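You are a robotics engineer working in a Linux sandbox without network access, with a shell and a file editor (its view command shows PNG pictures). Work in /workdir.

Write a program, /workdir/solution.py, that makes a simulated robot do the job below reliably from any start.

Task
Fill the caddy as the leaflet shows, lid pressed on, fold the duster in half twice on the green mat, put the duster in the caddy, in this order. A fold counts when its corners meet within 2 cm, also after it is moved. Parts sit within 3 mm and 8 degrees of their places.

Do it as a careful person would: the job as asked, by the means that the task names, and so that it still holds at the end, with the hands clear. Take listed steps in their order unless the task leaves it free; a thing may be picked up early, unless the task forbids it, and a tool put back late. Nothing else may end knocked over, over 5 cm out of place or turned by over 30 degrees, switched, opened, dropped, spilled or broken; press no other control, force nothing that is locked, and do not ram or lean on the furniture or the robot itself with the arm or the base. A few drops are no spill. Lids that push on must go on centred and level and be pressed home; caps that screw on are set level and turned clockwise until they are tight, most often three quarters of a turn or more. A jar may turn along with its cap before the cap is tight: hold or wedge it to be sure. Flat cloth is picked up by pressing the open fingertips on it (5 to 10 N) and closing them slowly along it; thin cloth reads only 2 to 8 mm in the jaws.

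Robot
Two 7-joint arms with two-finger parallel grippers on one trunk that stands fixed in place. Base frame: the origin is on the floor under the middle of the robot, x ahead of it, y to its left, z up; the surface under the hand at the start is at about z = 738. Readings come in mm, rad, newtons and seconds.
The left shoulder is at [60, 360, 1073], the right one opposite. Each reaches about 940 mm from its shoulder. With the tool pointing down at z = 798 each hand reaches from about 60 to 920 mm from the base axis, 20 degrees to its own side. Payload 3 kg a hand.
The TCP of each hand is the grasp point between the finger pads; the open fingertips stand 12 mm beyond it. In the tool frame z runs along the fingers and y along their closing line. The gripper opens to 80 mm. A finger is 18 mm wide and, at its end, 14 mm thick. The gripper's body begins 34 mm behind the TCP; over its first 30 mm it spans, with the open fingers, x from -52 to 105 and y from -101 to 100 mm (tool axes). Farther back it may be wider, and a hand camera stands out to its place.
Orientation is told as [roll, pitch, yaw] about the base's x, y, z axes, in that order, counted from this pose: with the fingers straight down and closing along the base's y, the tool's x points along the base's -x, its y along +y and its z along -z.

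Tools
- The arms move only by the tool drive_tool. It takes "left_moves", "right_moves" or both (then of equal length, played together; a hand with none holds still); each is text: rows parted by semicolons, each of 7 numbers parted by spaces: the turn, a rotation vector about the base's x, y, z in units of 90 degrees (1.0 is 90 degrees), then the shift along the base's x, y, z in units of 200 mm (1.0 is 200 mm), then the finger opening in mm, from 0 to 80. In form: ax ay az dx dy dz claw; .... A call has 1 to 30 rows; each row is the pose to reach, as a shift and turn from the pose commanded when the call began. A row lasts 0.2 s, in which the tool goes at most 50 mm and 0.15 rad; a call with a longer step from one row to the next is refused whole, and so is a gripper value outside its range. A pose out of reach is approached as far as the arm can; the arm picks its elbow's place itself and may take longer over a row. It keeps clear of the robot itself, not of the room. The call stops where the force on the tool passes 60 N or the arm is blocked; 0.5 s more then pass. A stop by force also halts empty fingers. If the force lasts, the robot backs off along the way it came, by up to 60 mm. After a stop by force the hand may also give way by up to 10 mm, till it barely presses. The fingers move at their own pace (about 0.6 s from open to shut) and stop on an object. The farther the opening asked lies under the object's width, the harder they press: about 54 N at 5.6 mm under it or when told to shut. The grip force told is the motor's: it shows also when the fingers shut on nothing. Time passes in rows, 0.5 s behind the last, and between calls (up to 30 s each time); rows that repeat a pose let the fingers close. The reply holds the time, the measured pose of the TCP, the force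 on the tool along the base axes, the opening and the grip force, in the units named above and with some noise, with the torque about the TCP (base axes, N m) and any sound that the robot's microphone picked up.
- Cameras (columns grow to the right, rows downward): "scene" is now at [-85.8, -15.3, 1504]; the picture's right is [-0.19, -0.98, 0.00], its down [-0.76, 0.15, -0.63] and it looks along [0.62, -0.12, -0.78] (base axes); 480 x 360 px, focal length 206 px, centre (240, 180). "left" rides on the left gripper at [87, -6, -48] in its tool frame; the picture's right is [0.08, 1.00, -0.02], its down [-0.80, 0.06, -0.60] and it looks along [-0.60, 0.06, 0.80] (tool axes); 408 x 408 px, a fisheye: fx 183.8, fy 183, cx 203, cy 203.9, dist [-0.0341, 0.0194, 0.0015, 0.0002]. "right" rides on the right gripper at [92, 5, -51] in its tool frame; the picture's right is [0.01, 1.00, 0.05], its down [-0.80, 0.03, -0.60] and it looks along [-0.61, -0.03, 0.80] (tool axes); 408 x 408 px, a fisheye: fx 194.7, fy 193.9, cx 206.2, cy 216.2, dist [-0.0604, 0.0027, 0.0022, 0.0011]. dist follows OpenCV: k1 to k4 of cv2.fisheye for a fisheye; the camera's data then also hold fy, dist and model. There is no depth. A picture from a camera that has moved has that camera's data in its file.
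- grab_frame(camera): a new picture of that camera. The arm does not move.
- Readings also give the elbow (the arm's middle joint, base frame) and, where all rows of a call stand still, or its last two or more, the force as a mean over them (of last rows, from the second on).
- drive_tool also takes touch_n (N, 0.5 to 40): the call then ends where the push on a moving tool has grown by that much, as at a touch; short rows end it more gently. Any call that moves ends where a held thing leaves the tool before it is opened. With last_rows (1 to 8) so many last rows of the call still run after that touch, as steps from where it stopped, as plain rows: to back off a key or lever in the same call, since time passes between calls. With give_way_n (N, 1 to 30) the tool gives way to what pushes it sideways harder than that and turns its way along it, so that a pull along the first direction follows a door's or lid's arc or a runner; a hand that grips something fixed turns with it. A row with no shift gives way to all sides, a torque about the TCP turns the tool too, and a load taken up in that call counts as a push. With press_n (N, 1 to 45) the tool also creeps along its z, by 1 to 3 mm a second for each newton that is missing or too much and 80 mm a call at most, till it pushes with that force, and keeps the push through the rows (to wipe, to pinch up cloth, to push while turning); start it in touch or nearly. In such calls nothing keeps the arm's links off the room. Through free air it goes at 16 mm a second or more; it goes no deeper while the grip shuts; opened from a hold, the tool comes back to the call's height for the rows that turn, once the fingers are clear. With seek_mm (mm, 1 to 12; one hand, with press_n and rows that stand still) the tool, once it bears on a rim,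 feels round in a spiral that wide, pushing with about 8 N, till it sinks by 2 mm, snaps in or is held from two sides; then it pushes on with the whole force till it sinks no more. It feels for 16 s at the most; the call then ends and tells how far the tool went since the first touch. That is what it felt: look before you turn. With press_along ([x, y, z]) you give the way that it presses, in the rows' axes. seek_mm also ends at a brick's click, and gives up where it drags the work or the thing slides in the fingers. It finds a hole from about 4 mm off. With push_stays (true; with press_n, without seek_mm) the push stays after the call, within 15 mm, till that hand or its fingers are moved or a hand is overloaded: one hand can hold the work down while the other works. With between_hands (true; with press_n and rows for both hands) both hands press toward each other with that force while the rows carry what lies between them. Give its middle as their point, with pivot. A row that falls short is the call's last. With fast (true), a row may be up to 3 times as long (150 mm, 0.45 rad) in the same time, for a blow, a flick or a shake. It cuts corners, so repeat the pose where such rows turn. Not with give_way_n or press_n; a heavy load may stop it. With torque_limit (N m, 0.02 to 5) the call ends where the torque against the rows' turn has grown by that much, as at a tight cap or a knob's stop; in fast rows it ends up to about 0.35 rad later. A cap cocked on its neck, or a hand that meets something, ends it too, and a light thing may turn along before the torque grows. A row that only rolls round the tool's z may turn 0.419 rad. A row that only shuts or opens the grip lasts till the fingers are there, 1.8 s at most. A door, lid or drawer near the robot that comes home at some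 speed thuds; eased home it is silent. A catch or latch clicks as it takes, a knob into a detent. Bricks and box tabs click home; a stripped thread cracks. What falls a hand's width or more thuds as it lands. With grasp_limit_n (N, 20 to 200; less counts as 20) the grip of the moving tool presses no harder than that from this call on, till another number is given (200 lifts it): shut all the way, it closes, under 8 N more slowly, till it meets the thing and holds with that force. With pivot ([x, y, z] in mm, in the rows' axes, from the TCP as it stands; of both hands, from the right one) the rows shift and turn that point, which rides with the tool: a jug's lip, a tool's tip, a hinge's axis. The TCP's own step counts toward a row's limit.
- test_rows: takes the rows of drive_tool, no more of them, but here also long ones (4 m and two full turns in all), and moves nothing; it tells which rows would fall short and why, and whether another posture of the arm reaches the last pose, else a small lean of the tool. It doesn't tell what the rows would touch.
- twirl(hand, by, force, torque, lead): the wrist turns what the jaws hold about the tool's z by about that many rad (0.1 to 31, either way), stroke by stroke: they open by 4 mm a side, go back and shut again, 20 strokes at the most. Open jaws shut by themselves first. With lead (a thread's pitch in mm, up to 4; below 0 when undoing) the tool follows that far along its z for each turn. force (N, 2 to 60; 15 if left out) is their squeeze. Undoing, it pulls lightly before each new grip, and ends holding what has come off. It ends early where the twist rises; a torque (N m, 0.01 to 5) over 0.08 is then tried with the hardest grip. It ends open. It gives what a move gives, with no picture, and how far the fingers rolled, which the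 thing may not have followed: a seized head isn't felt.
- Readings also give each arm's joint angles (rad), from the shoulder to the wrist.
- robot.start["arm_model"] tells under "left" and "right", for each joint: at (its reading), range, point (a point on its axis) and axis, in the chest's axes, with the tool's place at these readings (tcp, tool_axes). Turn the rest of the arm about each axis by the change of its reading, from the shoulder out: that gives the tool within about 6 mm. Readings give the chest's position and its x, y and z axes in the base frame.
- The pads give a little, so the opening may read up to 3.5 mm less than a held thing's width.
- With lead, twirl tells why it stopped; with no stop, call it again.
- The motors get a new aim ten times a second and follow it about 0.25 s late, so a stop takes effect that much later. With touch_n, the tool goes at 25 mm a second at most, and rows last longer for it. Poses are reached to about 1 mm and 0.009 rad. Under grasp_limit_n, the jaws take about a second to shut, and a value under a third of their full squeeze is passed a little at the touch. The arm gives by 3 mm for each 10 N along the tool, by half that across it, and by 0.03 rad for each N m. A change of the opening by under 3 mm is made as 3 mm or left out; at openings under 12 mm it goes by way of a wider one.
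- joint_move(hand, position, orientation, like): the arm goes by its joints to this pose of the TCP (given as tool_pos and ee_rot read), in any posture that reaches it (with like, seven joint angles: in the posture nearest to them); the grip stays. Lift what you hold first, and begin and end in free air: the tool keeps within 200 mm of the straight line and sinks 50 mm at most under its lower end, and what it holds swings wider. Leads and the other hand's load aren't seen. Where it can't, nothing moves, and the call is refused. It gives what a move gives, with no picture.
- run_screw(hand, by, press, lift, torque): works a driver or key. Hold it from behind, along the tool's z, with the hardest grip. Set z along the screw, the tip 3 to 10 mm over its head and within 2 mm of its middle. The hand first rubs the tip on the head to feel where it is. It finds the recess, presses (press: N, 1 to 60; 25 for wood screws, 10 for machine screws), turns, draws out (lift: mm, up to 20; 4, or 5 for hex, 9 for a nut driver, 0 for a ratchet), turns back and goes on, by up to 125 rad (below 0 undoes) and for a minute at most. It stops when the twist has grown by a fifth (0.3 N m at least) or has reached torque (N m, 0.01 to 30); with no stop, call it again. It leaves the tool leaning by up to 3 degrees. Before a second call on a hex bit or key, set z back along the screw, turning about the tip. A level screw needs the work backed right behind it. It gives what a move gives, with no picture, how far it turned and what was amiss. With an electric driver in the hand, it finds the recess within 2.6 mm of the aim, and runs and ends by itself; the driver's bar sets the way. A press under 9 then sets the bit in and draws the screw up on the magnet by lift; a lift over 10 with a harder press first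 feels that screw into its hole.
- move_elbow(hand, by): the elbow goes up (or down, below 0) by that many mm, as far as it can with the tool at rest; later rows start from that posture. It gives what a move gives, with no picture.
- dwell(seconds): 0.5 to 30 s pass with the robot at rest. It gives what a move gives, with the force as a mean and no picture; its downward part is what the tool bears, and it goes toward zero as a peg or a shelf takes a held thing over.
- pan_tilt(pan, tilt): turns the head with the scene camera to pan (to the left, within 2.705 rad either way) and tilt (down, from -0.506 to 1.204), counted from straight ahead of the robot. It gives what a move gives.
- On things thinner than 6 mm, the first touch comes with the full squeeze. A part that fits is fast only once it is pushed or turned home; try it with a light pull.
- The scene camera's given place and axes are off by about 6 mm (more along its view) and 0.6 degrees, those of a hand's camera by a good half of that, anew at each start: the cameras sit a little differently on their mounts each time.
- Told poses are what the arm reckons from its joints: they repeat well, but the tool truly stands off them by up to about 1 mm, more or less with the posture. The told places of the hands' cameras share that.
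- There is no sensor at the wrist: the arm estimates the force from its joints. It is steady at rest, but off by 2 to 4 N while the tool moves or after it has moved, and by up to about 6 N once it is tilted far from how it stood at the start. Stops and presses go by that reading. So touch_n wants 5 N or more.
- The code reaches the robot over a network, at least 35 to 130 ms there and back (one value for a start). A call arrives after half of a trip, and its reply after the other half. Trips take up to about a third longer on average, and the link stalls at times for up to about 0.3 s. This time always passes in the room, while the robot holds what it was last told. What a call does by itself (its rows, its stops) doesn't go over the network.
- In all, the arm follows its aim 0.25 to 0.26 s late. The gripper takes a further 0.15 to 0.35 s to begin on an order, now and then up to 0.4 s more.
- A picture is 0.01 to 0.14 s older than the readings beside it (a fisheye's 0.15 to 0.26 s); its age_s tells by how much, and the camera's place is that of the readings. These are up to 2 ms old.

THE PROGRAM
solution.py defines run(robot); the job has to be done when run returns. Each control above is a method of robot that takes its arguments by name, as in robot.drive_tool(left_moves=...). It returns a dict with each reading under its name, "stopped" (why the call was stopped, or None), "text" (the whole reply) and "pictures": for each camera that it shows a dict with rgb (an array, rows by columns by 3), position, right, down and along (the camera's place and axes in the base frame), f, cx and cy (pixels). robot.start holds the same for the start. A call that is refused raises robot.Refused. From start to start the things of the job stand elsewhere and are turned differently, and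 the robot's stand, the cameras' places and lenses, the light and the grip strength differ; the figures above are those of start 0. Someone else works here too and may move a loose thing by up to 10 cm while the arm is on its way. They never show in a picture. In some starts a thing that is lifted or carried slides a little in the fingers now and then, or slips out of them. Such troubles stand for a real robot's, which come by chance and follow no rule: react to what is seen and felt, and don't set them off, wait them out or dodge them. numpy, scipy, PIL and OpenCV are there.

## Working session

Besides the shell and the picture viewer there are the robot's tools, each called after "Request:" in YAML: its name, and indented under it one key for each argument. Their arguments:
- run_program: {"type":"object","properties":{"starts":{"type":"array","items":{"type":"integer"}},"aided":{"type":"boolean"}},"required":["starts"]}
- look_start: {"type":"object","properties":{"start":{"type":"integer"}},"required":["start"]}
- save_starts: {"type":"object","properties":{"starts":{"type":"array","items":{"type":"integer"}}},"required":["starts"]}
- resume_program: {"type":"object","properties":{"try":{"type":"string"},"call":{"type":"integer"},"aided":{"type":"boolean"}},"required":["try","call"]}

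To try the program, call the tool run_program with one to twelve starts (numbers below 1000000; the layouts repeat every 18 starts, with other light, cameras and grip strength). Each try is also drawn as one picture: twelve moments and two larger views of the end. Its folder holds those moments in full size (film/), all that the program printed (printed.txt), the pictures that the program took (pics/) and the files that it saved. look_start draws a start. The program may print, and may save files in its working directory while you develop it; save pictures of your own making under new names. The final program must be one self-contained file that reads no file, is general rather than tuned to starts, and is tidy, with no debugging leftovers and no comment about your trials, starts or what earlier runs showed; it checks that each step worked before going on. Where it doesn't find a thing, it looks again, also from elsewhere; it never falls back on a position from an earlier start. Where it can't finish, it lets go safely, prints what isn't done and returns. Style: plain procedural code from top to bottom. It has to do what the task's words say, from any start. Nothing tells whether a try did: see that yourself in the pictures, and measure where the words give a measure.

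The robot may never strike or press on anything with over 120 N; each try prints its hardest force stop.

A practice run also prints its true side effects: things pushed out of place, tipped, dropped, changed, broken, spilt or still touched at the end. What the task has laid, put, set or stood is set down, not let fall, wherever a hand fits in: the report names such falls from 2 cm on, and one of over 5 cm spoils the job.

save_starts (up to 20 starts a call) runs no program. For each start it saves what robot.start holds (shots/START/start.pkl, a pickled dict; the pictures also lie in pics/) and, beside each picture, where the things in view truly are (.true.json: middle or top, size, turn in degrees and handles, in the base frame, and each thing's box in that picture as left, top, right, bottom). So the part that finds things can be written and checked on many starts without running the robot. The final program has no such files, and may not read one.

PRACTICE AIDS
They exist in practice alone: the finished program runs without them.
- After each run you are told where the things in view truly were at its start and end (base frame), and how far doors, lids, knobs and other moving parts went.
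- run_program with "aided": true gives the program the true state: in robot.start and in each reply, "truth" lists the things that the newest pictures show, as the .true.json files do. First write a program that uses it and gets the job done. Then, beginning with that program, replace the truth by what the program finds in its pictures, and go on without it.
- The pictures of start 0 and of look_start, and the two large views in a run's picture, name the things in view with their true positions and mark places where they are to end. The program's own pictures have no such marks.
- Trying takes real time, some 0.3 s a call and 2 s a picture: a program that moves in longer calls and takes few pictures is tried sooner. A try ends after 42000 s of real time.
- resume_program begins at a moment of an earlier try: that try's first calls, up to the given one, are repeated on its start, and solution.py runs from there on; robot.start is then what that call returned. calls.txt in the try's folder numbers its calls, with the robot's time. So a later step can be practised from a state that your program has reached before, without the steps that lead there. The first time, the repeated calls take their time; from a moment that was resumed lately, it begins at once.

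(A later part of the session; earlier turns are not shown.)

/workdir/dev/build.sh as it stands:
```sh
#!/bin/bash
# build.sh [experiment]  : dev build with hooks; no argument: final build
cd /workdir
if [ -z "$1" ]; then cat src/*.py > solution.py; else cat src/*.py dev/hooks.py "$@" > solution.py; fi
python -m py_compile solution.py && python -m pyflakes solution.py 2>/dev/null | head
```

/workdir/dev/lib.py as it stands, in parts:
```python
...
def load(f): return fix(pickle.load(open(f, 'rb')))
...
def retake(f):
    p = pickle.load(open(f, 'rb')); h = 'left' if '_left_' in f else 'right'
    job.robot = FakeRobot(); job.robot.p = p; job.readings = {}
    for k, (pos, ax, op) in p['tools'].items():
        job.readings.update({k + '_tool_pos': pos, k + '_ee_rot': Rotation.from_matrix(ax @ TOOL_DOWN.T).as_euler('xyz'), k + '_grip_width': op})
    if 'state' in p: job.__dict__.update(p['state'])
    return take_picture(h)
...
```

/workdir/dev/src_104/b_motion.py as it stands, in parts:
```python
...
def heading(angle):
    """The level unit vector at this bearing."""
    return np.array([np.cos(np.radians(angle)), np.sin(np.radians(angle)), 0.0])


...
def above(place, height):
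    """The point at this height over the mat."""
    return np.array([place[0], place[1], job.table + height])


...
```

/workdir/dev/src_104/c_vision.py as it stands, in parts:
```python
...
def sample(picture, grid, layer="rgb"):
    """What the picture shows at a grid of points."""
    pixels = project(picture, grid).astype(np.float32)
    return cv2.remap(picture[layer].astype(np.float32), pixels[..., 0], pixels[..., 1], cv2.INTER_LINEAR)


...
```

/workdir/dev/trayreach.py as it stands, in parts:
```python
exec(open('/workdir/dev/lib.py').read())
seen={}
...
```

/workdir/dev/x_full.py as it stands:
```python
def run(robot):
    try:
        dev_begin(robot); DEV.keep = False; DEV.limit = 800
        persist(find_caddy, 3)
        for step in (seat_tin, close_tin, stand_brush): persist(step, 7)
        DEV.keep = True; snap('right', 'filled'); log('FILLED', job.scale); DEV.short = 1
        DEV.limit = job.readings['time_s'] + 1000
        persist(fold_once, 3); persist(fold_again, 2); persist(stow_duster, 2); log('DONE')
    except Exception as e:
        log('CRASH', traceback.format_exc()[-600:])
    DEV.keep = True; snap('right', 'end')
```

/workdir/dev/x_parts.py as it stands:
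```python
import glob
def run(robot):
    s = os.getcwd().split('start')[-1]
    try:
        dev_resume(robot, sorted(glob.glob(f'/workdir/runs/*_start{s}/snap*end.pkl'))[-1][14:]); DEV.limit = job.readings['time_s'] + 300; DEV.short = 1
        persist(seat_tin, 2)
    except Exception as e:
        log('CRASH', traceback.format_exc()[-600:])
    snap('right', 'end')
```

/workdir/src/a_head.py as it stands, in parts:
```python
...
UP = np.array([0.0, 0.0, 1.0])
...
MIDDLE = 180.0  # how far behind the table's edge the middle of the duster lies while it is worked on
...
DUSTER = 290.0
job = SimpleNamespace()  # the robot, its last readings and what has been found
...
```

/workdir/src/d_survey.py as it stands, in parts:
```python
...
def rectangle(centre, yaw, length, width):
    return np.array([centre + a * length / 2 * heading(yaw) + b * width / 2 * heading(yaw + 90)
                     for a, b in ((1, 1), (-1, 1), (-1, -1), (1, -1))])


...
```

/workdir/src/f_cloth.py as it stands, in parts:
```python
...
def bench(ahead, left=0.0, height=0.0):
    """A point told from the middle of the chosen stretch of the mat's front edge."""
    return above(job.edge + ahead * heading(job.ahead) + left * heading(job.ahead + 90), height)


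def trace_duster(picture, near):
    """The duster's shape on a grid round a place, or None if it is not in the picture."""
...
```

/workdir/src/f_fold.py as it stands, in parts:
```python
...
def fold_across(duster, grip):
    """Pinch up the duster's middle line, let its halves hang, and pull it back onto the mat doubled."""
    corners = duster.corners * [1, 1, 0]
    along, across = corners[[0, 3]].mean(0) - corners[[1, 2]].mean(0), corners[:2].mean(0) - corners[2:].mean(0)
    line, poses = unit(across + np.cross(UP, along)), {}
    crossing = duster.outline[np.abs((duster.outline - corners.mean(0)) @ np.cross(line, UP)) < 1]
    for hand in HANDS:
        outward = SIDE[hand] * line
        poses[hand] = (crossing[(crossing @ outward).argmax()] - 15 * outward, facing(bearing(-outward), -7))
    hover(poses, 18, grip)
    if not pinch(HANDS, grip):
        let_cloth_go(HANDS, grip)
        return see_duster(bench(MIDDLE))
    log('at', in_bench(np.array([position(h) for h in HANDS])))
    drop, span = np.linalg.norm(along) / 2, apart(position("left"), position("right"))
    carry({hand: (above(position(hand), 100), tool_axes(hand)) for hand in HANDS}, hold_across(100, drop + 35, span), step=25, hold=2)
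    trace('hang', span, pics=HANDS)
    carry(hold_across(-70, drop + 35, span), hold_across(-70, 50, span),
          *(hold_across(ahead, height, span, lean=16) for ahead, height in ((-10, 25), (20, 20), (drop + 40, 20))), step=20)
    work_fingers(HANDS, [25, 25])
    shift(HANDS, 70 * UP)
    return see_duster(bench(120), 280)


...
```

```bash
cd /workdir && cat dev/summ.py; cat dev/lib.py | head -80; for s in 167 178 183; do echo == $s; grep -n "SETBACK" runs/111_start$s/log.txt | head -5 | cut -c1-200; done; ls runs | grep ^111
```

```text
import sys,glob,re
for d in sorted(glob.glob(f'/workdir/runs/{sys.argv[1]}_start*'), key=lambda d:int(d.split('start')[1])):
    out=[]
    for l in open(d+'/log.txt'):
        m=re.match(r'\[(\d+) (\d+)\] (\S+) ?(.*)',l)
        if not m: continue
        c,t,k,r=m.groups(); g=re.findall(r'\[([-\d,]+)\]$',r); g=sorted(map(int,g[0].split(','))) if g else None
        if k=='draped': out.append(r.split()[-2][1:] if '|' in r else r.split()[0])
        elif k=='measured': out.append('sk%s(%s)'%(r.split()[1], g and g[5]-g[4]))
        elif k=='ONCE': out.append(f'ONCE@{c}:{g and g[:2]}')
        elif k=='turned': out.append(f't{g and g[:2]}')
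        elif k in('TWICE','STOWED','PUT','READY','stroked'):
            import numpy as np
            C=g and np.array(eval(r.split('| ')[1].split()[0])); h=g and round(np.linalg.norm(C[:,None,:2]-C[:,:2],axis=2).max())
            out.append(f'{k}@{c}:{g and g[-1]}/{h}' if k!='stroked' else f's{g and g[-1]}/{h}')
        elif k=='scooped': out.append('sc('+r.split('[')[0].replace('0 ',' ').strip()+f')={g and (g[:2] if g[-1]>100 else g[-1])}')
        elif k=='contrast' and float(r.split()[0])>0.05 and 'c' not in [o[0] for o in out]: out.append('c'+r.split()[0])
        elif k=='strip': out.append(f'strip{g and g[:2]}')
        elif k in('FELL','SHORT'): out.append(k)
        elif k=='FILLED': out.append(f'FILLED@{c}/{t}s')
        elif k in('SETBACK','STOP'): out.append(f'<{k}@{c} {r[:60]}>')
        elif k in('pinched','stack','lifted'): out.append(k[0]+'('+r.split('|')[0].replace('pinched ','').replace('.00','').replace('0 ',' ').strip()+')')
        elif k in('CADDY','way'): out.append(k if k!='way' else 'way'+r.replace(' ',','))
        elif k in('CRASH','drawn','DONE','curled'): out.append(k)
    print(d.split('start')[1]+':',' '.join(out).replace(', ',','))
import sys, glob, pickle, json, os
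sys.path.insert(0, '/workdir/dev')
import vis
for f in sorted(glob.glob('/workdir/src/*.py')): exec(compile(open(f).read(), f, 'exec'))
np.set_printoptions(precision=2, suppress=True, linewidth=200)
def fix(p):
    p.setdefault('place', np.array(p['position'], float)); p.setdefault('axes', np.array([p['right'], p['down'], p['along']], float)); return p
def load(f): return fix(pickle.load(open(f, 'rb')))
def alltruth(pics):
    T = {}
    for p in pics: T.update(vis.things(p))
    return T
class FakeRobot:
    def grab_frame(s, camera): return {'pictures': {camera: s.p}}
def retake(f):
    p = pickle.load(open(f, 'rb')); h = 'left' if '_left_' in f else 'right'
    job.robot = FakeRobot(); job.robot.p = p; job.readings = {}
    for k, (pos, ax, op) in p['tools'].items():
        job.readings.update({k + '_tool_pos': pos, k + '_ee_rot': Rotation.from_matrix(ax @ TOOL_DOWN.T).as_euler('xyz'), k + '_grip_width': op})
    if 'state' in p: job.__dict__.update(p['state'])
    return take_picture(h)
def reset():
    job.__dict__.clear(); job.camera_error = {h: np.zeros(6) for h in HANDS}; job.mat_tint = {}; job.table = 738.; job.caddy = None; job.scale = 1.0
def draw_map(pics, f=0.75):
    g = job.grid; im = np.zeros(g.shape); n = np.zeros(g.shape[:2])
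    for p in pics: v = in_view(p, g); im += sample(p, g) * v[..., None]; n += v
    im = (im / np.maximum(n, 1)[..., None])[..., ::-1].astype(np.uint8).copy()
    px = lambda q: (int((q[1] - g[0, 0, 1]) / CELL), int((q[0] - g[0, 0, 0]) / CELL))
    im[job.free ^ ndimage.binary_erosion(job.free)] = (0, 255, 0)
    for k, c in (('others', (255, 0, 0)), ('parts', (255, 255, 255)), ('duster', (0, 0, 0))):
        for q in job.things.get(k, []): im[px(q)[::-1]] = c
    for o in (job.mat, caddy_outline()): cv2.polylines(im, [np.array([px(q) for q in o])], True, (255, 0, 255))
    for k, c in (('tin', (0, 255, 255)), ('lid', (255, 255, 0)), ('brush', (0, 0, 255))): cv2.circle(im, px(job.guesses[k][0]), 14, c, 1)
    return im[::-1, ::-1][50:-70].copy()
def from_png(run, n):
    f = glob.glob(f'/workdir/runs/{run}/pics/{n:03d}_*.png')[0]; h = 'left' if 'left' in f else 'right'
    p = json.load(open(f[:-3] + 'json')); p['rgb'] = cv2.imread(f)[..., ::-1].copy()
    for g in sorted(glob.glob(f'/workdir/runs/{run}/snap*.pkl'))[:1]: job.__dict__.update(pickle.load(open(g, 'rb'))['state'])
    ax = np.array([p['right'], p['down'], p['along']]).T @ np.array([[0, 1, 0], [-0.8, 0, -0.6], [-0.6, 0, 0.8]])
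    job.robot = FakeRobot(); job.robot.p = p
    job.readings = {h + '_tool_pos': np.array(p['position']) - ax @ CAMERA, h + '_ee_rot': Rotation.from_matrix(ax @ TOOL_DOWN.T).as_euler('xyz')}
    return take_picture(h)
def at_call(run, call):
    calls = [int(l.split()[0]) for l in open(f'/workdir/runs/{run}/calls.txt') if 'grab_frame' in l]
    ns = sorted(int(os.path.basename(f).split('_')[0]) for f in glob.glob(f'/workdir/runs/{run}/pics/*.png'))
    ns = [n for n in ns if n]; return dict(zip(calls[::-1], ns[::-1]))[max(c for c in calls if c <= call)]
def begin(run, table=738.):
    reset(); job.table = table; job.stowed = {}
    for n in sorted(int(os.path.basename(f).split('_')[0]) for f in glob.glob(f'/workdir/runs/{run}/pics/*.png') if not os.path.basename(f).startswith('000'))[:2]: from_png(run, n)
== 167
6:[102 145] SETBACK seat_tin the tin does not stand in its recess
11:[178 246] SETBACK seat_tin the tin does not stand in its recess
16:[254 349] SETBACK seat_tin the tin does not stand in its recess
18:[315 426] SETBACK seat_tin the fingers met something on their way down
23:[361 481] SETBACK seat_tin the tin does not stand in its recess
== 178
8:[92 125] SETBACK seat_tin the tin does not stand in its recess
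15:[171 222] SETBACK seat_tin the tin does not stand in its recess
20:[247 314] SETBACK seat_tin the tin does not stand in its recess
22:[313 390] SETBACK seat_tin the tin was not found
27:[359 445] SETBACK seat_tin the tin does not stand in its recess
== 183
3:[75 92] SETBACK seat_tin the fingers do not hold the part
5:[104 130] SETBACK seat_tin a place is out of the left hand's reach
9:[136 171] SETBACK seat_tin a place is out of the left hand's reach
11:[165 208] SETBACK seat_tin a place is out of the left hand's reach
15:[197 251] SETBACK seat_tin a place is out of the left hand's reach
111_start167
111_start178
111_start179
111_start181
111_start182
111_start183
111_start185
111_start186
111_start187
111_start188
111_start189
111_start195
```

```bash
cd /workdir && dev/build.sh dev/x_parts.py; sed -n '100,110p' runs/111_start167/calls.txt | cut -c1-120; sed -n '73,82p' runs/111_start183/calls.txt | cut -c1-120
```

```text
100 143.6 s test_rows
101 145.4 s drive_tool
102 145.5 s grab_frame
103 147.7 s drive_tool
104 148.6 s drive_tool
105 150.0 s drive_tool
106 151.2 s drive_tool
107 152.1 s drive_tool
108 155.5 s drive_tool
109 155.6 s grab_frame
110 155.7 s grab_frame
73 88.9 s drive_tool
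74 90.5 s drive_tool
75 92.2 s drive_tool
76 93.4 s drive_tool
77 95.0 s drive_tool
78 95.9 s drive_tool
79 96.7 s drive_tool
80 97.4 s drive_tool
81 104.0 s drive_tool
82 104.1 s grab_frame
```

Request:
resume_program:
  try: "111_start167"
  call: 106
  aided: true

```text
start 167: the program ran to its end; ended at 176 s after 21 calls; force stops 0; side effects: none; picture: runs/112_start167/film.png
truly, at the start (base frame, mm): wax tin middle [673.0, 106.0, 755.0], turned 174.0 degrees; wax brush middle [559.0, 245.0, 743.0], turned -154.0 degrees; tin lid middle [783.0, 326.0, 740.0], turned 39.0 degrees; duster middle [474.0, 113.0, 750.0], its own corners [[538.0, 211.0, 735.0], [567.0, 152.0, 756.0], [413.0, 39.0, 735.0], [387.0, 166.0, 735.0]], 26% lying open; green mat top [782.0, 21.0, 734.0], turned -56.0 degrees; caddy top [898.0, -287.0, 740.0], turned -54.0 degrees
truly, at the end (base frame, mm): wax tin middle [749.0, -337.0, 767.0], turned -164.0 degrees; wax brush middle [559.0, 245.0, 743.0], turned -154.0 degrees; tin lid middle [783.0, 326.0, 740.0], turned 39.0 degrees; duster middle [474.0, 113.0, 750.0], its own corners [[538.0, 211.0, 735.0], [567.0, 152.0, 756.0], [413.0, 39.0, 735.0], [387.0, 166.0, 735.0]], 26% lying open; green mat top [782.0, 21.0, 734.0], turned -56.0 degrees; caddy top [899.0, -287.0, 740.0], turned -54.0 degrees; caddy middle [868.0, -309.0, 749.0], turned -54.0 degrees; ladder rung middle [914.0, -537.0, 833.0], turned -56.0 degrees; ladder rung middle [960.0, -505.0, 833.0], turned -56.0 degrees; ladder rung middle [1007.0, -474.0, 833.0], turned -56.0 degrees; rung stand middle [960.0, -505.0, 748.0], turned 34.0 degrees; waxing caddy leaflet middle [1030.0, 45.0, 861.0], turned -58.0 degrees
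```

Request:
resume_program:
  try: "111_start183"
  call: 79
  aided: true

```text
start 183: the program ran to its end; ended at 185 s after 60 calls; force stops 0; side effects: none; picture: runs/113_start183/film.png
truly, at the start (base frame, mm): wax tin middle [849.0, 59.0, 763.0], turned 62.0 degrees; wax brush middle [763.0, 132.0, 752.0], turned 160.0 degrees; tin lid middle [697.0, -116.0, 748.0], turned 44.0 degrees; duster middle [610.0, 118.0, 758.0], its own corners [[712.0, 151.0, 743.0], [697.0, 80.0, 765.0], [496.0, 85.0, 743.0], [575.0, 209.0, 743.0]], 26% lying open; green mat top [758.0, -185.0, 742.0], turned -101.0 degrees; caddy top [640.0, -460.0, 748.0], turned -103.0 degrees; caddy middle [603.0, -451.0, 758.0], turned -103.0 degrees; waxing caddy leaflet middle [939.0, -279.0, 884.0], turned -98.0 degrees; ladder rung middle [561.0, -687.0, 847.0], turned -72.0 degrees; ladder rung middle [448.0, -668.0, 839.0], turned -101.0 degrees
truly, at the end (base frame, mm): wax tin middle [500.0, -377.0, 776.0], turned 102.0 degrees; wax brush middle [763.0, 132.0, 752.0], turned 160.0 degrees; tin lid middle [697.0, -116.0, 748.0], turned 44.0 degrees; duster middle [610.0, 118.0, 758.0], its own corners [[712.0, 151.0, 743.0], [697.0, 80.0, 765.0], [496.0, 85.0, 743.0], [575.0, 209.0, 743.0]], 26% lying open; green mat top [758.0, -185.0, 742.0], turned -101.0 degrees; caddy top [640.0, -460.0, 748.0], turned -103.0 degrees; caddy middle [603.0, -451.0, 758.0], turned -103.0 degrees; waxing caddy leaflet middle [939.0, -279.0, 884.0], turned -98.0 degrees; ladder rung middle [561.0, -687.0, 847.0], turned -72.0 degrees; ladder rung middle [448.0, -668.0, 839.0], turned -101.0 degrees; ladder rung middle [504.0, -706.0, 847.0], turned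 -72.0 degrees; rung stand middle [504.0, -706.0, 757.0], turned 18.0 degrees
```

```bash
cd /workdir && cut -c1-220 runs/112_start167/log.txt; cut -c1-220 runs/113_start183/log.txt; dev/build.sh dev/x_full.py
```

```text
[20 175] tin seen [-1.5,3.9,53.7] [-0.6,0.1,0.]
[17 119] tin seen False False
[35 153] wound left [1.6,0.7,-2.2,2.3,0.6,1.3,-0.9]
[38 159] unwound left [0.3,-0.,-0.2,2.,-0.,1.2,0.1]
[50 177] touched [0.9,-0.3,1.] [-0.4,-0.1,-0.6]
[51 179] pressed [1.,0.2,0.8] [0.,-0.1,-0.6] 55.00
[59 185] tin seen [0.1,1.,55.4] [0.8,0.6,-0.]
```

Request:
run_program:
  starts: [202,196]
  aided: true

```text
start 202: the program ran to its end; ended at 1330 s after 639 calls; force stops 0; side effects: none; picture: runs/114_start202/film.png
truly, at the start (base frame, mm): wax tin middle [678.0, -187.0, 757.0], turned 179.0 degrees; wax brush middle [609.0, 47.0, 746.0], turned 157.0 degrees; tin lid middle [693.0, -3.0, 742.0], turned -31.0 degrees; duster middle [422.0, -33.0, 752.0], its own corners [[473.0, 18.0, 737.0], [527.0, -35.0, 750.0], [360.0, -32.0, 737.0], [348.0, 37.0, 737.0]], 25% lying open; green mat top [592.0, -269.0, 736.0], turned -104.0 degrees; caddy top [427.0, -528.0, 742.0], turned -84.0 degrees; caddy middle [389.0, -532.0, 752.0], turned -84.0 degrees; waxing caddy leaflet middle [817.0, -337.0, 863.0], turned -104.0 degrees
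truly, at the end (base frame, mm): wax tin middle [272.0, -499.0, 770.0], turned -161.0 degrees; tin lid middle [272.0, -499.0, 789.0], turned -55.0 degrees; duster middle [461.0, 3.0, 742.0], its own corners [[504.0, -86.0, 737.0], [628.0, 72.0, 737.0], [503.0, -43.0, 737.0], [398.0, -16.0, 743.0]], 38% lying open; green mat top [592.0, -269.0, 736.0], turned -104.0 degrees; caddy top [426.0, -529.0, 742.0], turned -84.0 degrees; waxing caddy leaflet middle [817.0, -337.0, 863.0], turned -104.0 degrees

start 196: the program ran to its end; ended at 860 s after 510 calls; force stops 0; side effects: none; picture: runs/114_start196/film.png
truly, at the start (base frame, mm): wax tin middle [648.0, -63.0, 757.0], turned 142.0 degrees; wax brush middle [678.0, 169.0, 746.0], turned 164.0 degrees; tin lid middle [698.0, 20.0, 742.0], turned 146.0 degrees; duster middle [543.0, 117.0, 754.0], its own corners [[642.0, 167.0, 738.0], [638.0, 95.0, 751.0], [471.0, 103.0, 737.0], [520.0, 213.0, 737.0]], 24% lying open; green mat top [698.0, -147.0, 736.0], turned -97.0 degrees; caddy top [574.0, -455.0, 742.0], turned -106.0 degrees; caddy middle [538.0, -444.0, 752.0], turned -106.0 degrees; ladder rung middle [495.0, -675.0, 835.0], turned -85.0 degrees; ladder rung middle [439.0, -681.0, 835.0], turned -85.0 degrees; ladder rung middle [383.0, -686.0, 835.0], turned -85.0 degrees
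truly, at the end (base frame, mm): wax tin middle [443.0, -371.0, 769.0], turned 131.0 degrees; wax brush middle [415.0, -471.0, 803.0], turned -173.0 degrees; tin lid middle [443.0, -371.0, 789.0], turned 145.0 degrees; duster middle [578.0, -462.0, 747.0], its own corners [[532.0, -380.0, 746.0], [530.0, -383.0, 746.0], [536.0, -389.0, 765.0], [535.0, -385.0, 751.0]], 26% lying open; green mat top [698.0, -147.0, 736.0], turned -97.0 degrees; caddy top [576.0, -457.0, 742.0], turned -106.0 degrees; caddy middle [539.0, -447.0, 752.0], turned -106.0 degrees; ladder rung middle [495.0, -675.0, 835.0], turned -85.0 degrees; ladder rung middle [439.0, -681.0, 835.0], turned -85.0 degrees; ladder rung middle [383.0, -686.0, 835.0], turned -85.0 degrees; rung stand middle [439.0, -681.0, 750.0], turned 5.0 degrees
```

```bash
cd /workdir && python dev/summ.py 114; echo; cut -c1-200 runs/114_start202/log.txt | head -90
```

```text
196: <STOP@129 work_fingers<fit_in<put_round stopped in row 3 (right hand):> <SETBACK@178 stand_brush the brush does not lie handy> FILLED@238/344s .57 .62 .94 sk12(16) sk0(3) p(44 2.3 3.4) ONCE@381:[7,8] strip[8,8] sc(35 2.9 2.5)=[4,7] TWICE@444:20/8 READY@483:20/9 sc(42 4.2)=8 l(4.2) way135,0,0,0 c1.15 STOWED@508:21/10 DONE
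202: <SETBACK@103 seat_tin a place is out of the right hand's reach> FILLED@244/329s .40 .66 .62 .83 .78 .73 .62 p(44 2.4) drawn .49 .59 .58 .55 .56 .86 .75 .88 .74 .86 .68 p(44 1.4) drawn CRASH

[48 56] calib 10 [0.8,0.9,-6.4] [-0.6,-0.3,-0.1] 3.43
[68 76] wound right [0.8,-0.6,-0.8,2.4,-0.5,1.3,0.3]
[71 81] unwound right [0.1,-0.,0.,2.,0.,1.2,0.1]
[74 88] tin seen False False
[90 117] touched [0.2,-0.,0.5] [0.5,-0.1,1.7]
[91 118] pressed [0.2,-0.1,0.4] [0.7,-0.3,1.6] 53.90
[103 120] SETBACK seat_tin a place is out of the right hand's reach
[108 126] wound right [1.6,1.2,-1.5,3.,1.6,1.2,-1.6]
[111 136] unwound right [0.1,-0.,0.,2.,0.,1.2,0.1]
[130 156] tin seen [0.3,-0.5,54.5] [-0.4,1.3,0.]
[166 209] SOUND touch_down<fit_in<put_round {'heard': 'snap'}
[166 211] touched [-0.6,0.1,1.5] [0.9,0.,0.3]
[167 212] pressed [0.6,-0.3,0.6] [0.6,0.,0.8] 57.00
[172 220] wound right [-1.9,-1.2,1.6,2.7,1.3,1.3,-1.1]
[175 228] unwound right [-0.,-0.,0.1,2.,0.,1.2,0.1]
[179 238] lid proud 0.03 [0.,0.5,4.5]
[184 242] brush stands [[0.4,0.4,0.4],[0.4,0.4,0.4]]
[227 305] brush ([283.0, -602.0, 844.0], 0, [780.0, 908.0]) [282.2,-601.7,758.1] [0.5,-0.1,0.] -142.44 [-1.9,-0.6,1.6,2.8,-0.1,0.6,2.1]
[230 309] touched [0.3,-0.,16.7] [-0.2,-0.8,1.1]
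[233 313] touched [-0.8,-1.1,16.9] [-0.3,-2.2,2.]
[236 318] touched [0.7,-0.9,-0.7] [-1.1,-1.,2.9]
[237 320] pressed [0.7,-0.6,-0.7] [-1.1,-0.9,3.6] 19.20
[243 329] brush stands [[0.4,0.4,0.4],[0.9,0.9,1.]]
[244 329] FILLED 1.08
[261 349] edge [14.3,10.,0.2]
[261 349] wound right [-1.2,-0.6,2.1,2.2,0.8,1.,0.3]
[264 357] unwound right [-0.,-0.,0.1,2.,0.,1.2,0.1]
[287 413] draped 0.41 [294.,149.,20.] | [[54,4,11],[56,46,1],[319,16,1],[322,-21,1]] 0.40 [43,37,264,269,265,275]
[305 460] draped 0.70 [233.,294.,23.] | [[282,-128,8],[83,-114,1],[162,161,1],[323,114,1]] 0.66 [199,168,287,246,313,331]
[323 509] draped 0.65 [305.,248.,36.] | [[-26,-68,-15],[163,106,1],[364,-36,1],[151,-113,1]] 0.62 [258,226,246,183,392,219]
[342 558] draped 0.87 [304.,287.,43.] | [[140,-220,1],[-12,-45,-59],[114,139,1],[265,-36,1]] 0.83 [239,231,231,222,360,284]
[361 608] draped 0.81 [291.,305.,40.] | [[-17,45,-46],[155,139,1],[341,8,1],[120,-174,1]] 0.78 [202,287,227,263,363,315]
[380 655] draped 0.78 [319.,271.,27.] | [[-29,5,-25],[109,147,1],[362,59,1],[194,-150,1]] 0.73 [200,268,267,273,396,308]
[399 704] draped 0.65 [294.,262.,65.] | [[222,169,1],[342,-16,1],[303,-100,1],[20,-36,1]] 0.62 [221,291,93,288,282,323]
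[404 717] pinched 44.00 2.40 | [[201,167,1],[342,-13,1],[302,-103,1],[28,-18,1]] 0.59 [229,286,98,254,288,314]
[412 735] drawn out 0.34 | [[180,-45,8],[34,8,9],[63,-46,1],[154,-57,4]] 0.33 [155,91,62,29,117,136]
[430 782] draped 0.52 [274.,201.,20.] | [[236,28,4],[35,-19,1],[149,-105,1],[251,-1,2]] 0.49 [206,146,143,33,159,216]
[448 832] draped 0.62 [215.,323.,22.] | [[114,-45,2],[327,99,1],[172,128,1],[40,-91,2]] 0.59 [257,255,157,87,182,344]
[467 882] draped 0.61 [313.,178.,19.] | [[250,-72,2],[12,6,2],[10,-68,1],[284,-132,2]] 0.58 [250,281,74,69,240,304]
[486 933] draped 0.58 [324.,171.,21.] | [[17,57,3],[290,75,1],[253,135,1],[-24,79,-10]] 0.55 [274,282,71,49,248,315]
[504 980] draped 0.58 [191.,294.,16.] | [[202,-107,2],[190,136,5],[123,111,1],[153,-139,2]] 0.56 [243,252,72,59,232,277]
[522 1030] draped 0.92 [314.,293.,16.] | [[-13,62,1],[54,-150,1],[344,-119,1],[258,154,3]] 0.86 [223,287,292,286,401,367]
[541 1078] draped 0.79 [294.,293.,43.] | [[-19,-2,-76],[105,-173,1],[335,-1,1],[101,163,3]] 0.75 [225,285,287,219,362,336]
[560 1127] draped 0.93 [308.,299.,38.] | [[116,190,2],[-8,-9,-80],[123,-193,1],[336,-1,3]] 0.88 [249,287,241,292,384,354]
[579 1178] draped 0.78 [290.,297.,33.] | [[-30,-13,-64],[143,-177,1],[341,13,1],[78,137,3]] 0.74 [248,290,274,197,378,321]
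[597 1226] draped 0.93 [323.,278.,23.] | [[49,135,1],[-22,-109,-17],[225,-183,1],[333,70,3]] 0.86 [255,275,258,291,362,398]
[616 1276] draped 0.71 [293.,270.,30.] | [[-39,73,-41],[98,-138,1],[334,-20,1],[122,160,2]] 0.68 [255,278,264,188,387,299]
[621 1289] pinched 44.00 1.40 | [[-37,88,-15],[97,-136,1],[336,-12,1],[117,135,15]] 0.63 [262,264,269,164,386,272]
[629 1306] drawn out 0.42 | [[102,54,1],[-17,-78,-6],[114,14,1],[229,-21,4]] 0.39 [178,121,160,147,41,252]
[638 1330] CRASH e_duster(take_picture(hand), above(near, 3))
                          ~~~~~~~~~~~~^^^^^^
  File "solution.py", line 1583, in take_picture
    p = _take_picture(camera); DEV.n += 1
  File "solution.py", line 234, in take_picture
    picture = dict(job.robot.grab_frame(camera=hand)["pictures"][hand])
                   ~~~~~~~~~~~~~~~~~~~~^^^^^^^^^^^^^
  File "solution.py", line 1572, in call
    if job.readings['time_s'] > DEV.limit: DEV.limit = 1e9; raise TimeoutError('time cap')
                                                            ^^^^^^^^^^^^^^^^^^^^^^^^^^^^^^
TimeoutError: time cap
```

View /workdir/runs/114_start202/film.png

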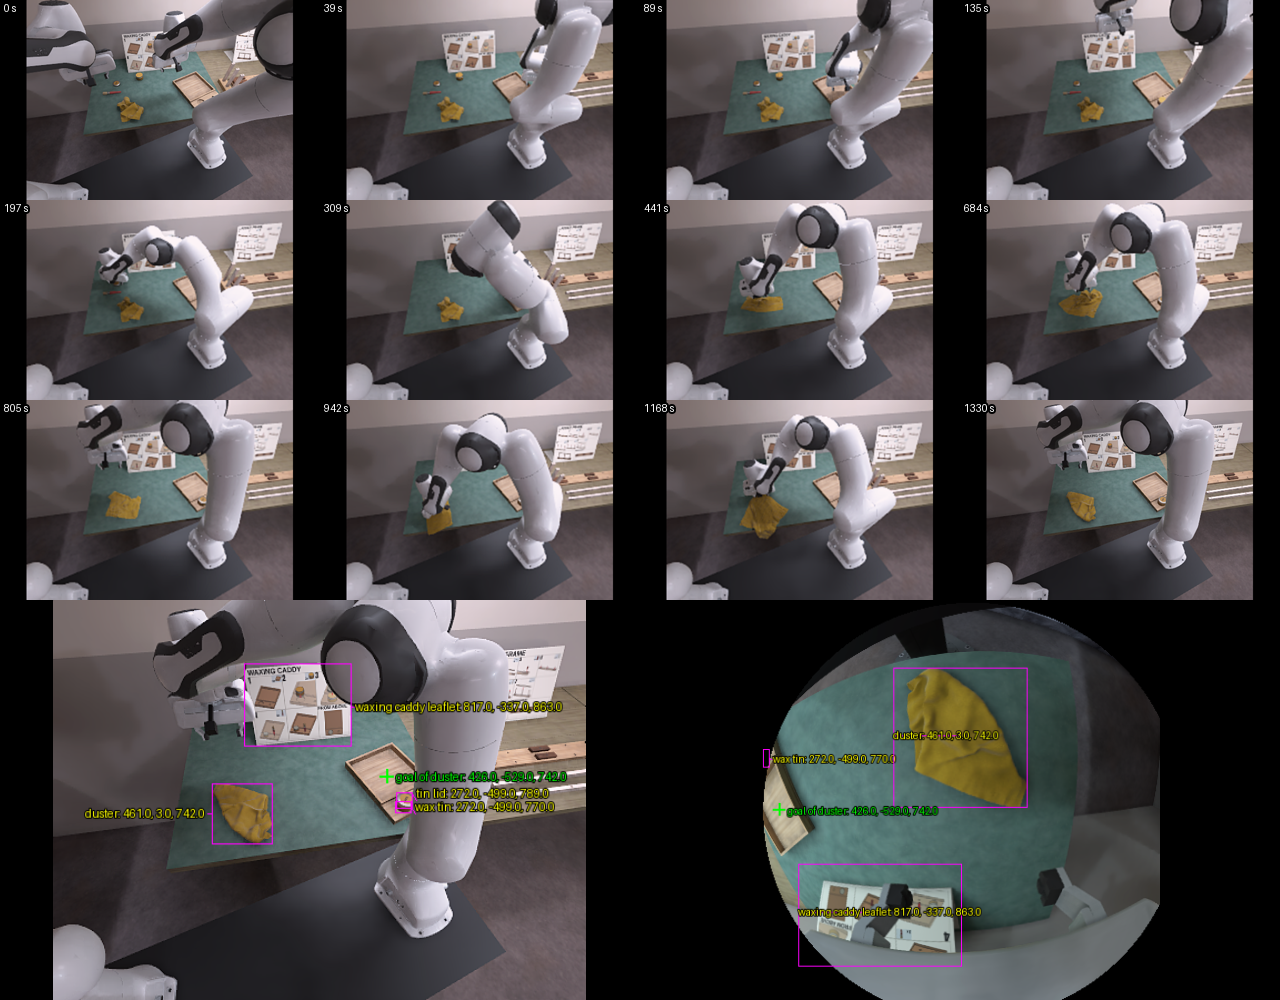

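```bash
cd /workdir && ls runs/114_start202/snap* | wc -l; cat > dev/sheet.py <<'EOF'
import sys
exec(open('/workdir/dev/lib.py').read())
run=sys.argv[1]; a=int(sys.argv[2]); b=int(sys.argv[3]); pat=sys.argv[4] if len(sys.argv)>4 else 'see_duster'
tiles=[]
for f in sorted(glob.glob(f'/workdir/runs/{run}/snap*{pat}.pkl'))[a:b]:
    raw=pickle.load(open(f,'rb')); p=retake(f)
    A=np.arange(420,-100,-2.2); L=np.arange(260,-260,-2.2)
    g=job.edge+A[:,None,None]*heading(job.ahead)+L[None,:,None]*heading(job.ahead+90)+3*UP
    im=sample(p,g)[...,::-1].clip(0,255).astype(np.uint8).copy()
    px=lambda q:(int((260-(q-job.edge)@heading(job.ahead+90))/2.2),int((420-(q-job.edge)@heading(job.ahead))/2.2))
    d=trace_duster(p,above(bench(MIDDLE),3))
    if d:
        cv2.polylines(im,[np.array([px(q) for q in d.outline])],True,(255,255,255))
        cv2.polylines(im,[np.array([px(q) for q in rectangle(d.centre,d.yaw,d.depth,d.width)])],True,(255,0,255))
        cv2.putText(im,'%d a%.2f y%d'%(raw['call'],d.area/DUSTER**2,d.yaw-job.ahead),(2,12),0,0.45,(255,255,255))
    tiles.append(im)
while len(tiles)%6: tiles.append(np.zeros_like(tiles[0]))
cv2.imwrite('/workdir/tmp/sheet.png',np.vstack([np.hstack(tiles[i:i+6]) for i in range(0,len(tiles),6)]))
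EOF
python dev/sheet.py 114_start202 0 42
```

```text
44
```

View /workdir/tmp/sheet.png

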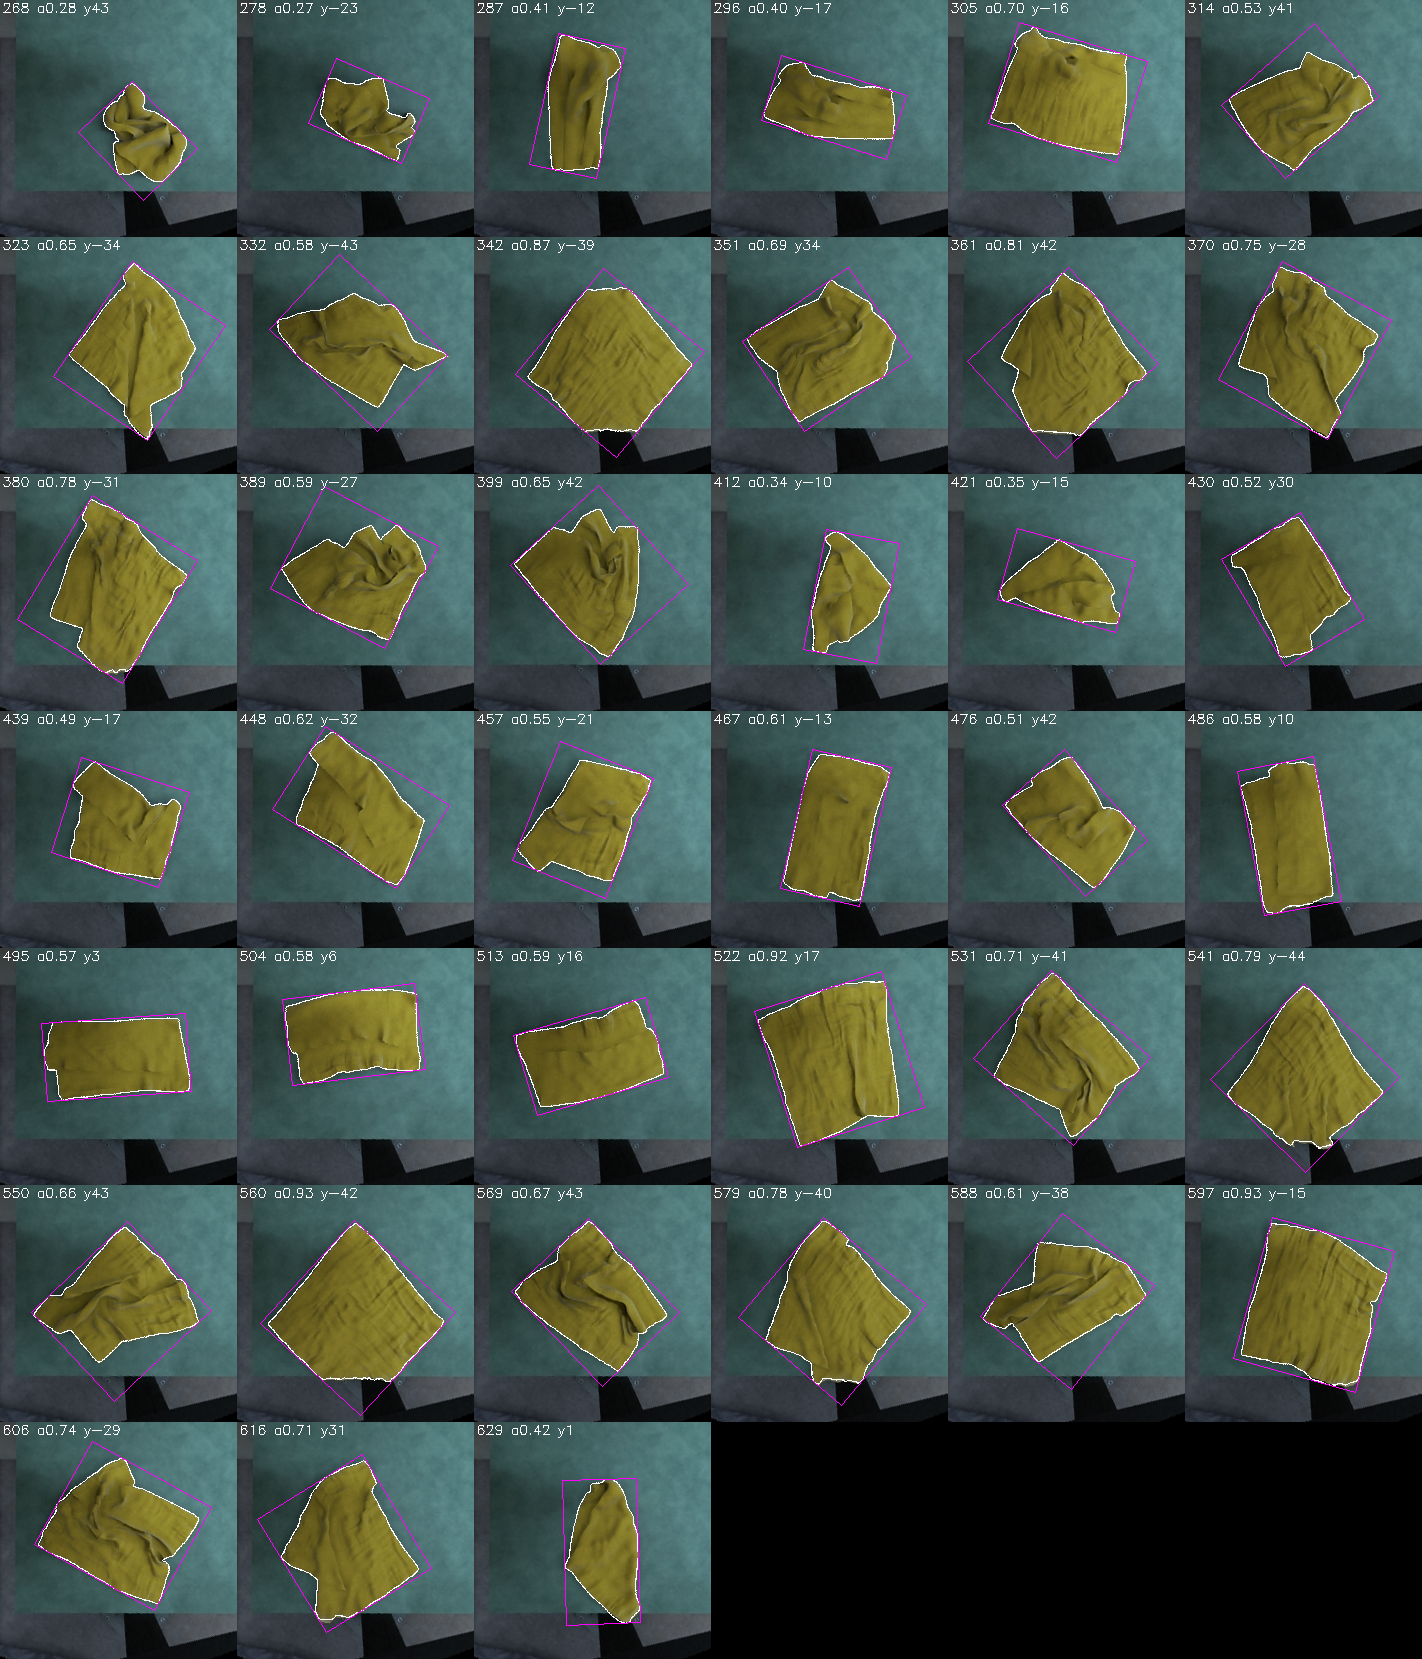

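```bash
cd /workdir && cut -c1-200 runs/114_start196/log.txt | sed -n '3,60p'
```

```text
[44 73] calib 12 [-3.6,-5.4,-2.7] [0.1,0.1,-0.2] 0.90
[67 99] tin seen False False
[82 120] touched [0.3,-0.1,0.3] [0.7,-2.1,2.2]
[83 122] pressed [0.8,-0.4,0.3] [0.6,-1.6,1.5] 54.00
[91 129] tin seen [0.4,0.3,53.9] [0.6,0.7,0.]
[108 147] wound right [0.7,-0.6,-0.8,2.4,-0.4,1.2,0.2]
[111 151] unwound right [0.1,-0.,-0.,2.,-0.,1.2,0.1]
[128 184] touched [0.3,-0.3,8.3] [-0.9,0.3,1.4]
[129 184] STOP work_fingers<fit_in<put_round stopped in row 3 (right hand): it sank and bears again, or is held from two sides; the commanded pose is now t
[129 189] sought [0.3,-3.1,2.5]
[130 190] pressed [0.8,-3.3,2.2] [-0.9,0.1,3.6] 56.70
[139 201] SOUND press_down<close_tin<persist {'heard': 'snap'}
[139 204] lid proud 0.81 [0.5,0.9,3.8]
[144 209] brush stands [[0.4,0.4,0.4],[0.4,0.4,0.4]]
[178 265] SETBACK stand_brush the brush does not lie handy
[185 273] brush stands [[0.4,0.4,0.4],[0.4,0.4,0.4]]
[227 328] brush ([414.0, -471.0, 842.0], 1, [778.0, 906.0]) [413.7,-471.4,757.4] [-1.,-0.4,-0.] 176.77 [-1.3,0.6,1.,2.2,-0.4,1.5,-2.8]
[230 333] touched [-0.2,0.,0.1] [2.9,-0.3,0.3]
[231 335] pressed [0.2,0.1,0.1] [2.7,-0.1,-0.6] 19.50
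[237 344] brush stands [[0.4,0.4,0.4],[0.8,0.8,0.8]]
[238 344] FILLED 1.07
[252 360] wound right [-1.3,-0.8,0.9,2.4,0.6,1.4,-0.7]
[255 366] unwound right [0.,-0.,0.1,2.,0.,1.2,0.1]
[258 372] edge [7.9,5.,-0.5]
[284 421] draped 0.62 [296.,220.,30.] | [[76,-111,1],[50,98,1],[334,64,2],[272,-115,1]] 0.57 [211,190,285,196,312,307]
[302 459] draped 0.68 [240.,297.,25.] | [[302,-131,1],[108,-109,1],[172,173,9],[379,78,1]] 0.62 [195,228,290,223,331,330]
[321 502] draped 1.02 [307.,301.,13.] | [[-15,59,-4],[246,167,1],[362,-94,8],[98,-194,1]] 0.94 [282,282,286,277,406,390]
[343 537] measured [279.,284.,283.,275.] 12 | [[25,134,1],[309,145,1],[330,-136,8],[51,-149,1]] 0.94 [284,279,281,284,407,391]
[364 573] measured [286.,290.,290.,279.] 0 | [[24,135,1],[314,151,1],[330,-137,8],[47,-155,1]] 0.96 [290,284,288,291,409,406]
[369 586] pinched 44.00 2.30 3.40 | [[44,143,1],[297,151,1],[314,-141,12],[64,-152,1]] 0.86 [253,251,292,296,391,383]
[369 586] at [[171,135,15],[187,-133,15]]
[373 590] hang 268.39 | [[98,146,35],[96,140,34],[101,-151,40],[91,-145,34]] 0.11 [6,13,291,290,296,285]
[381 613] ONCE 152.42 307.32 0.94 | [[49,146,1],[48,139,3],[50,-150,1],[50,-144,4]] 0.50 [8,7,289,290,296,283]
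[409 660] strip [[320,71,4],[28,63,4],[34,-80,7],[324,-69,7]] | [[320,73,1],[313,75,3],[26,65,1],[33,66,4]] 0.49 [8,8,287,287,294,280]
[420 693] under | [[273,68,1],[265,70,3],[-23,73,-7],[-18,73,3]] 0.49 [8,11,289,291,296,284]
[425 705] scooped 35 2.90 2.50 [-0.7,0.8,1.,2.7,-2.7,0.8,0.8] [0.,0.7,0.9,2.4,-2.1,0.9,1.1] | [[263,71,1],[257,73,3],[-15,73,23],[-12,73,21]] 0.47 [7,4,273,276,279,270]
[428 710] far end [[264,67,3],[265,-68,3]] 142.82 269.26 [-2.3,-4.2,0.] | [[264,71,1],[257,73,3],[188,72,97],[188,73,92]] 0.27 [8,5,116,119,122,112]
[431 713] laid | [[267,70,1],[259,72,2],[245,71,35],[244,71,30]] 0.25 [9,5,36,37,41,32]
[435 723] wound left [-2.4,0.7,2.2,2.3,-0.6,1.3,0.1]
[438 733] unwound left [-0.1,-0.,0.2,2.,0.,1.2,0.1]
[438 733] wound right [-2.2,0.8,2.2,2.4,-0.6,1.3,0.4]
[441 741] unwound right [0.1,-0.,0.,2.,0.,1.2,0.1]
[444 745] TWICE 154.48 160.67 0.95 | [[267,71,1],[259,72,2],[263,70,21],[264,72,8]] 0.26 [8,13,20,8,20,8]
[463 776] contrast 0.00 0.00
[483 794] READY | [[77,10,1],[81,2,2],[82,6,20],[80,5,8]] 0.26 [9,12,18,9,20,7]
[494 822] under | [[-29,1,-6],[-27,-5,-4],[-13,-3,20],[-29,-2,5]] 0.27 [8,22,28,11,31,10]
[497 830] scooped 42 4.20 [0.2,0.9,0.9,2.2,-1.9,1.2,1.] | [[-21,2,24],[-17,-3,19],[-20,-1,26],[-20,0,24]] 0.25 [8,2,8,3,4,7]
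[499 835] lifted 4.20 | [[179,2,282],[179,-5,275],[181,-2,281],[181,-1,280]] 0.09 [9,1,7,4,4,6]
[500 835] way 135 0 0 0
[504 850] laid | [[240,-452,47],[235,-456,41],[236,-457,47],[236,-456,46]] 0.24 [8,1,6,5,6,5]
[508 857] contrast 1.15 140.85
[508 857] STOWED 32.16 [142.3,149.9] | [[215,-425,10],[213,-429,10],[220,-434,29],[219,-430,15]] 0.26 [4,15,21,8,21,7]
[509 860] DONE
```

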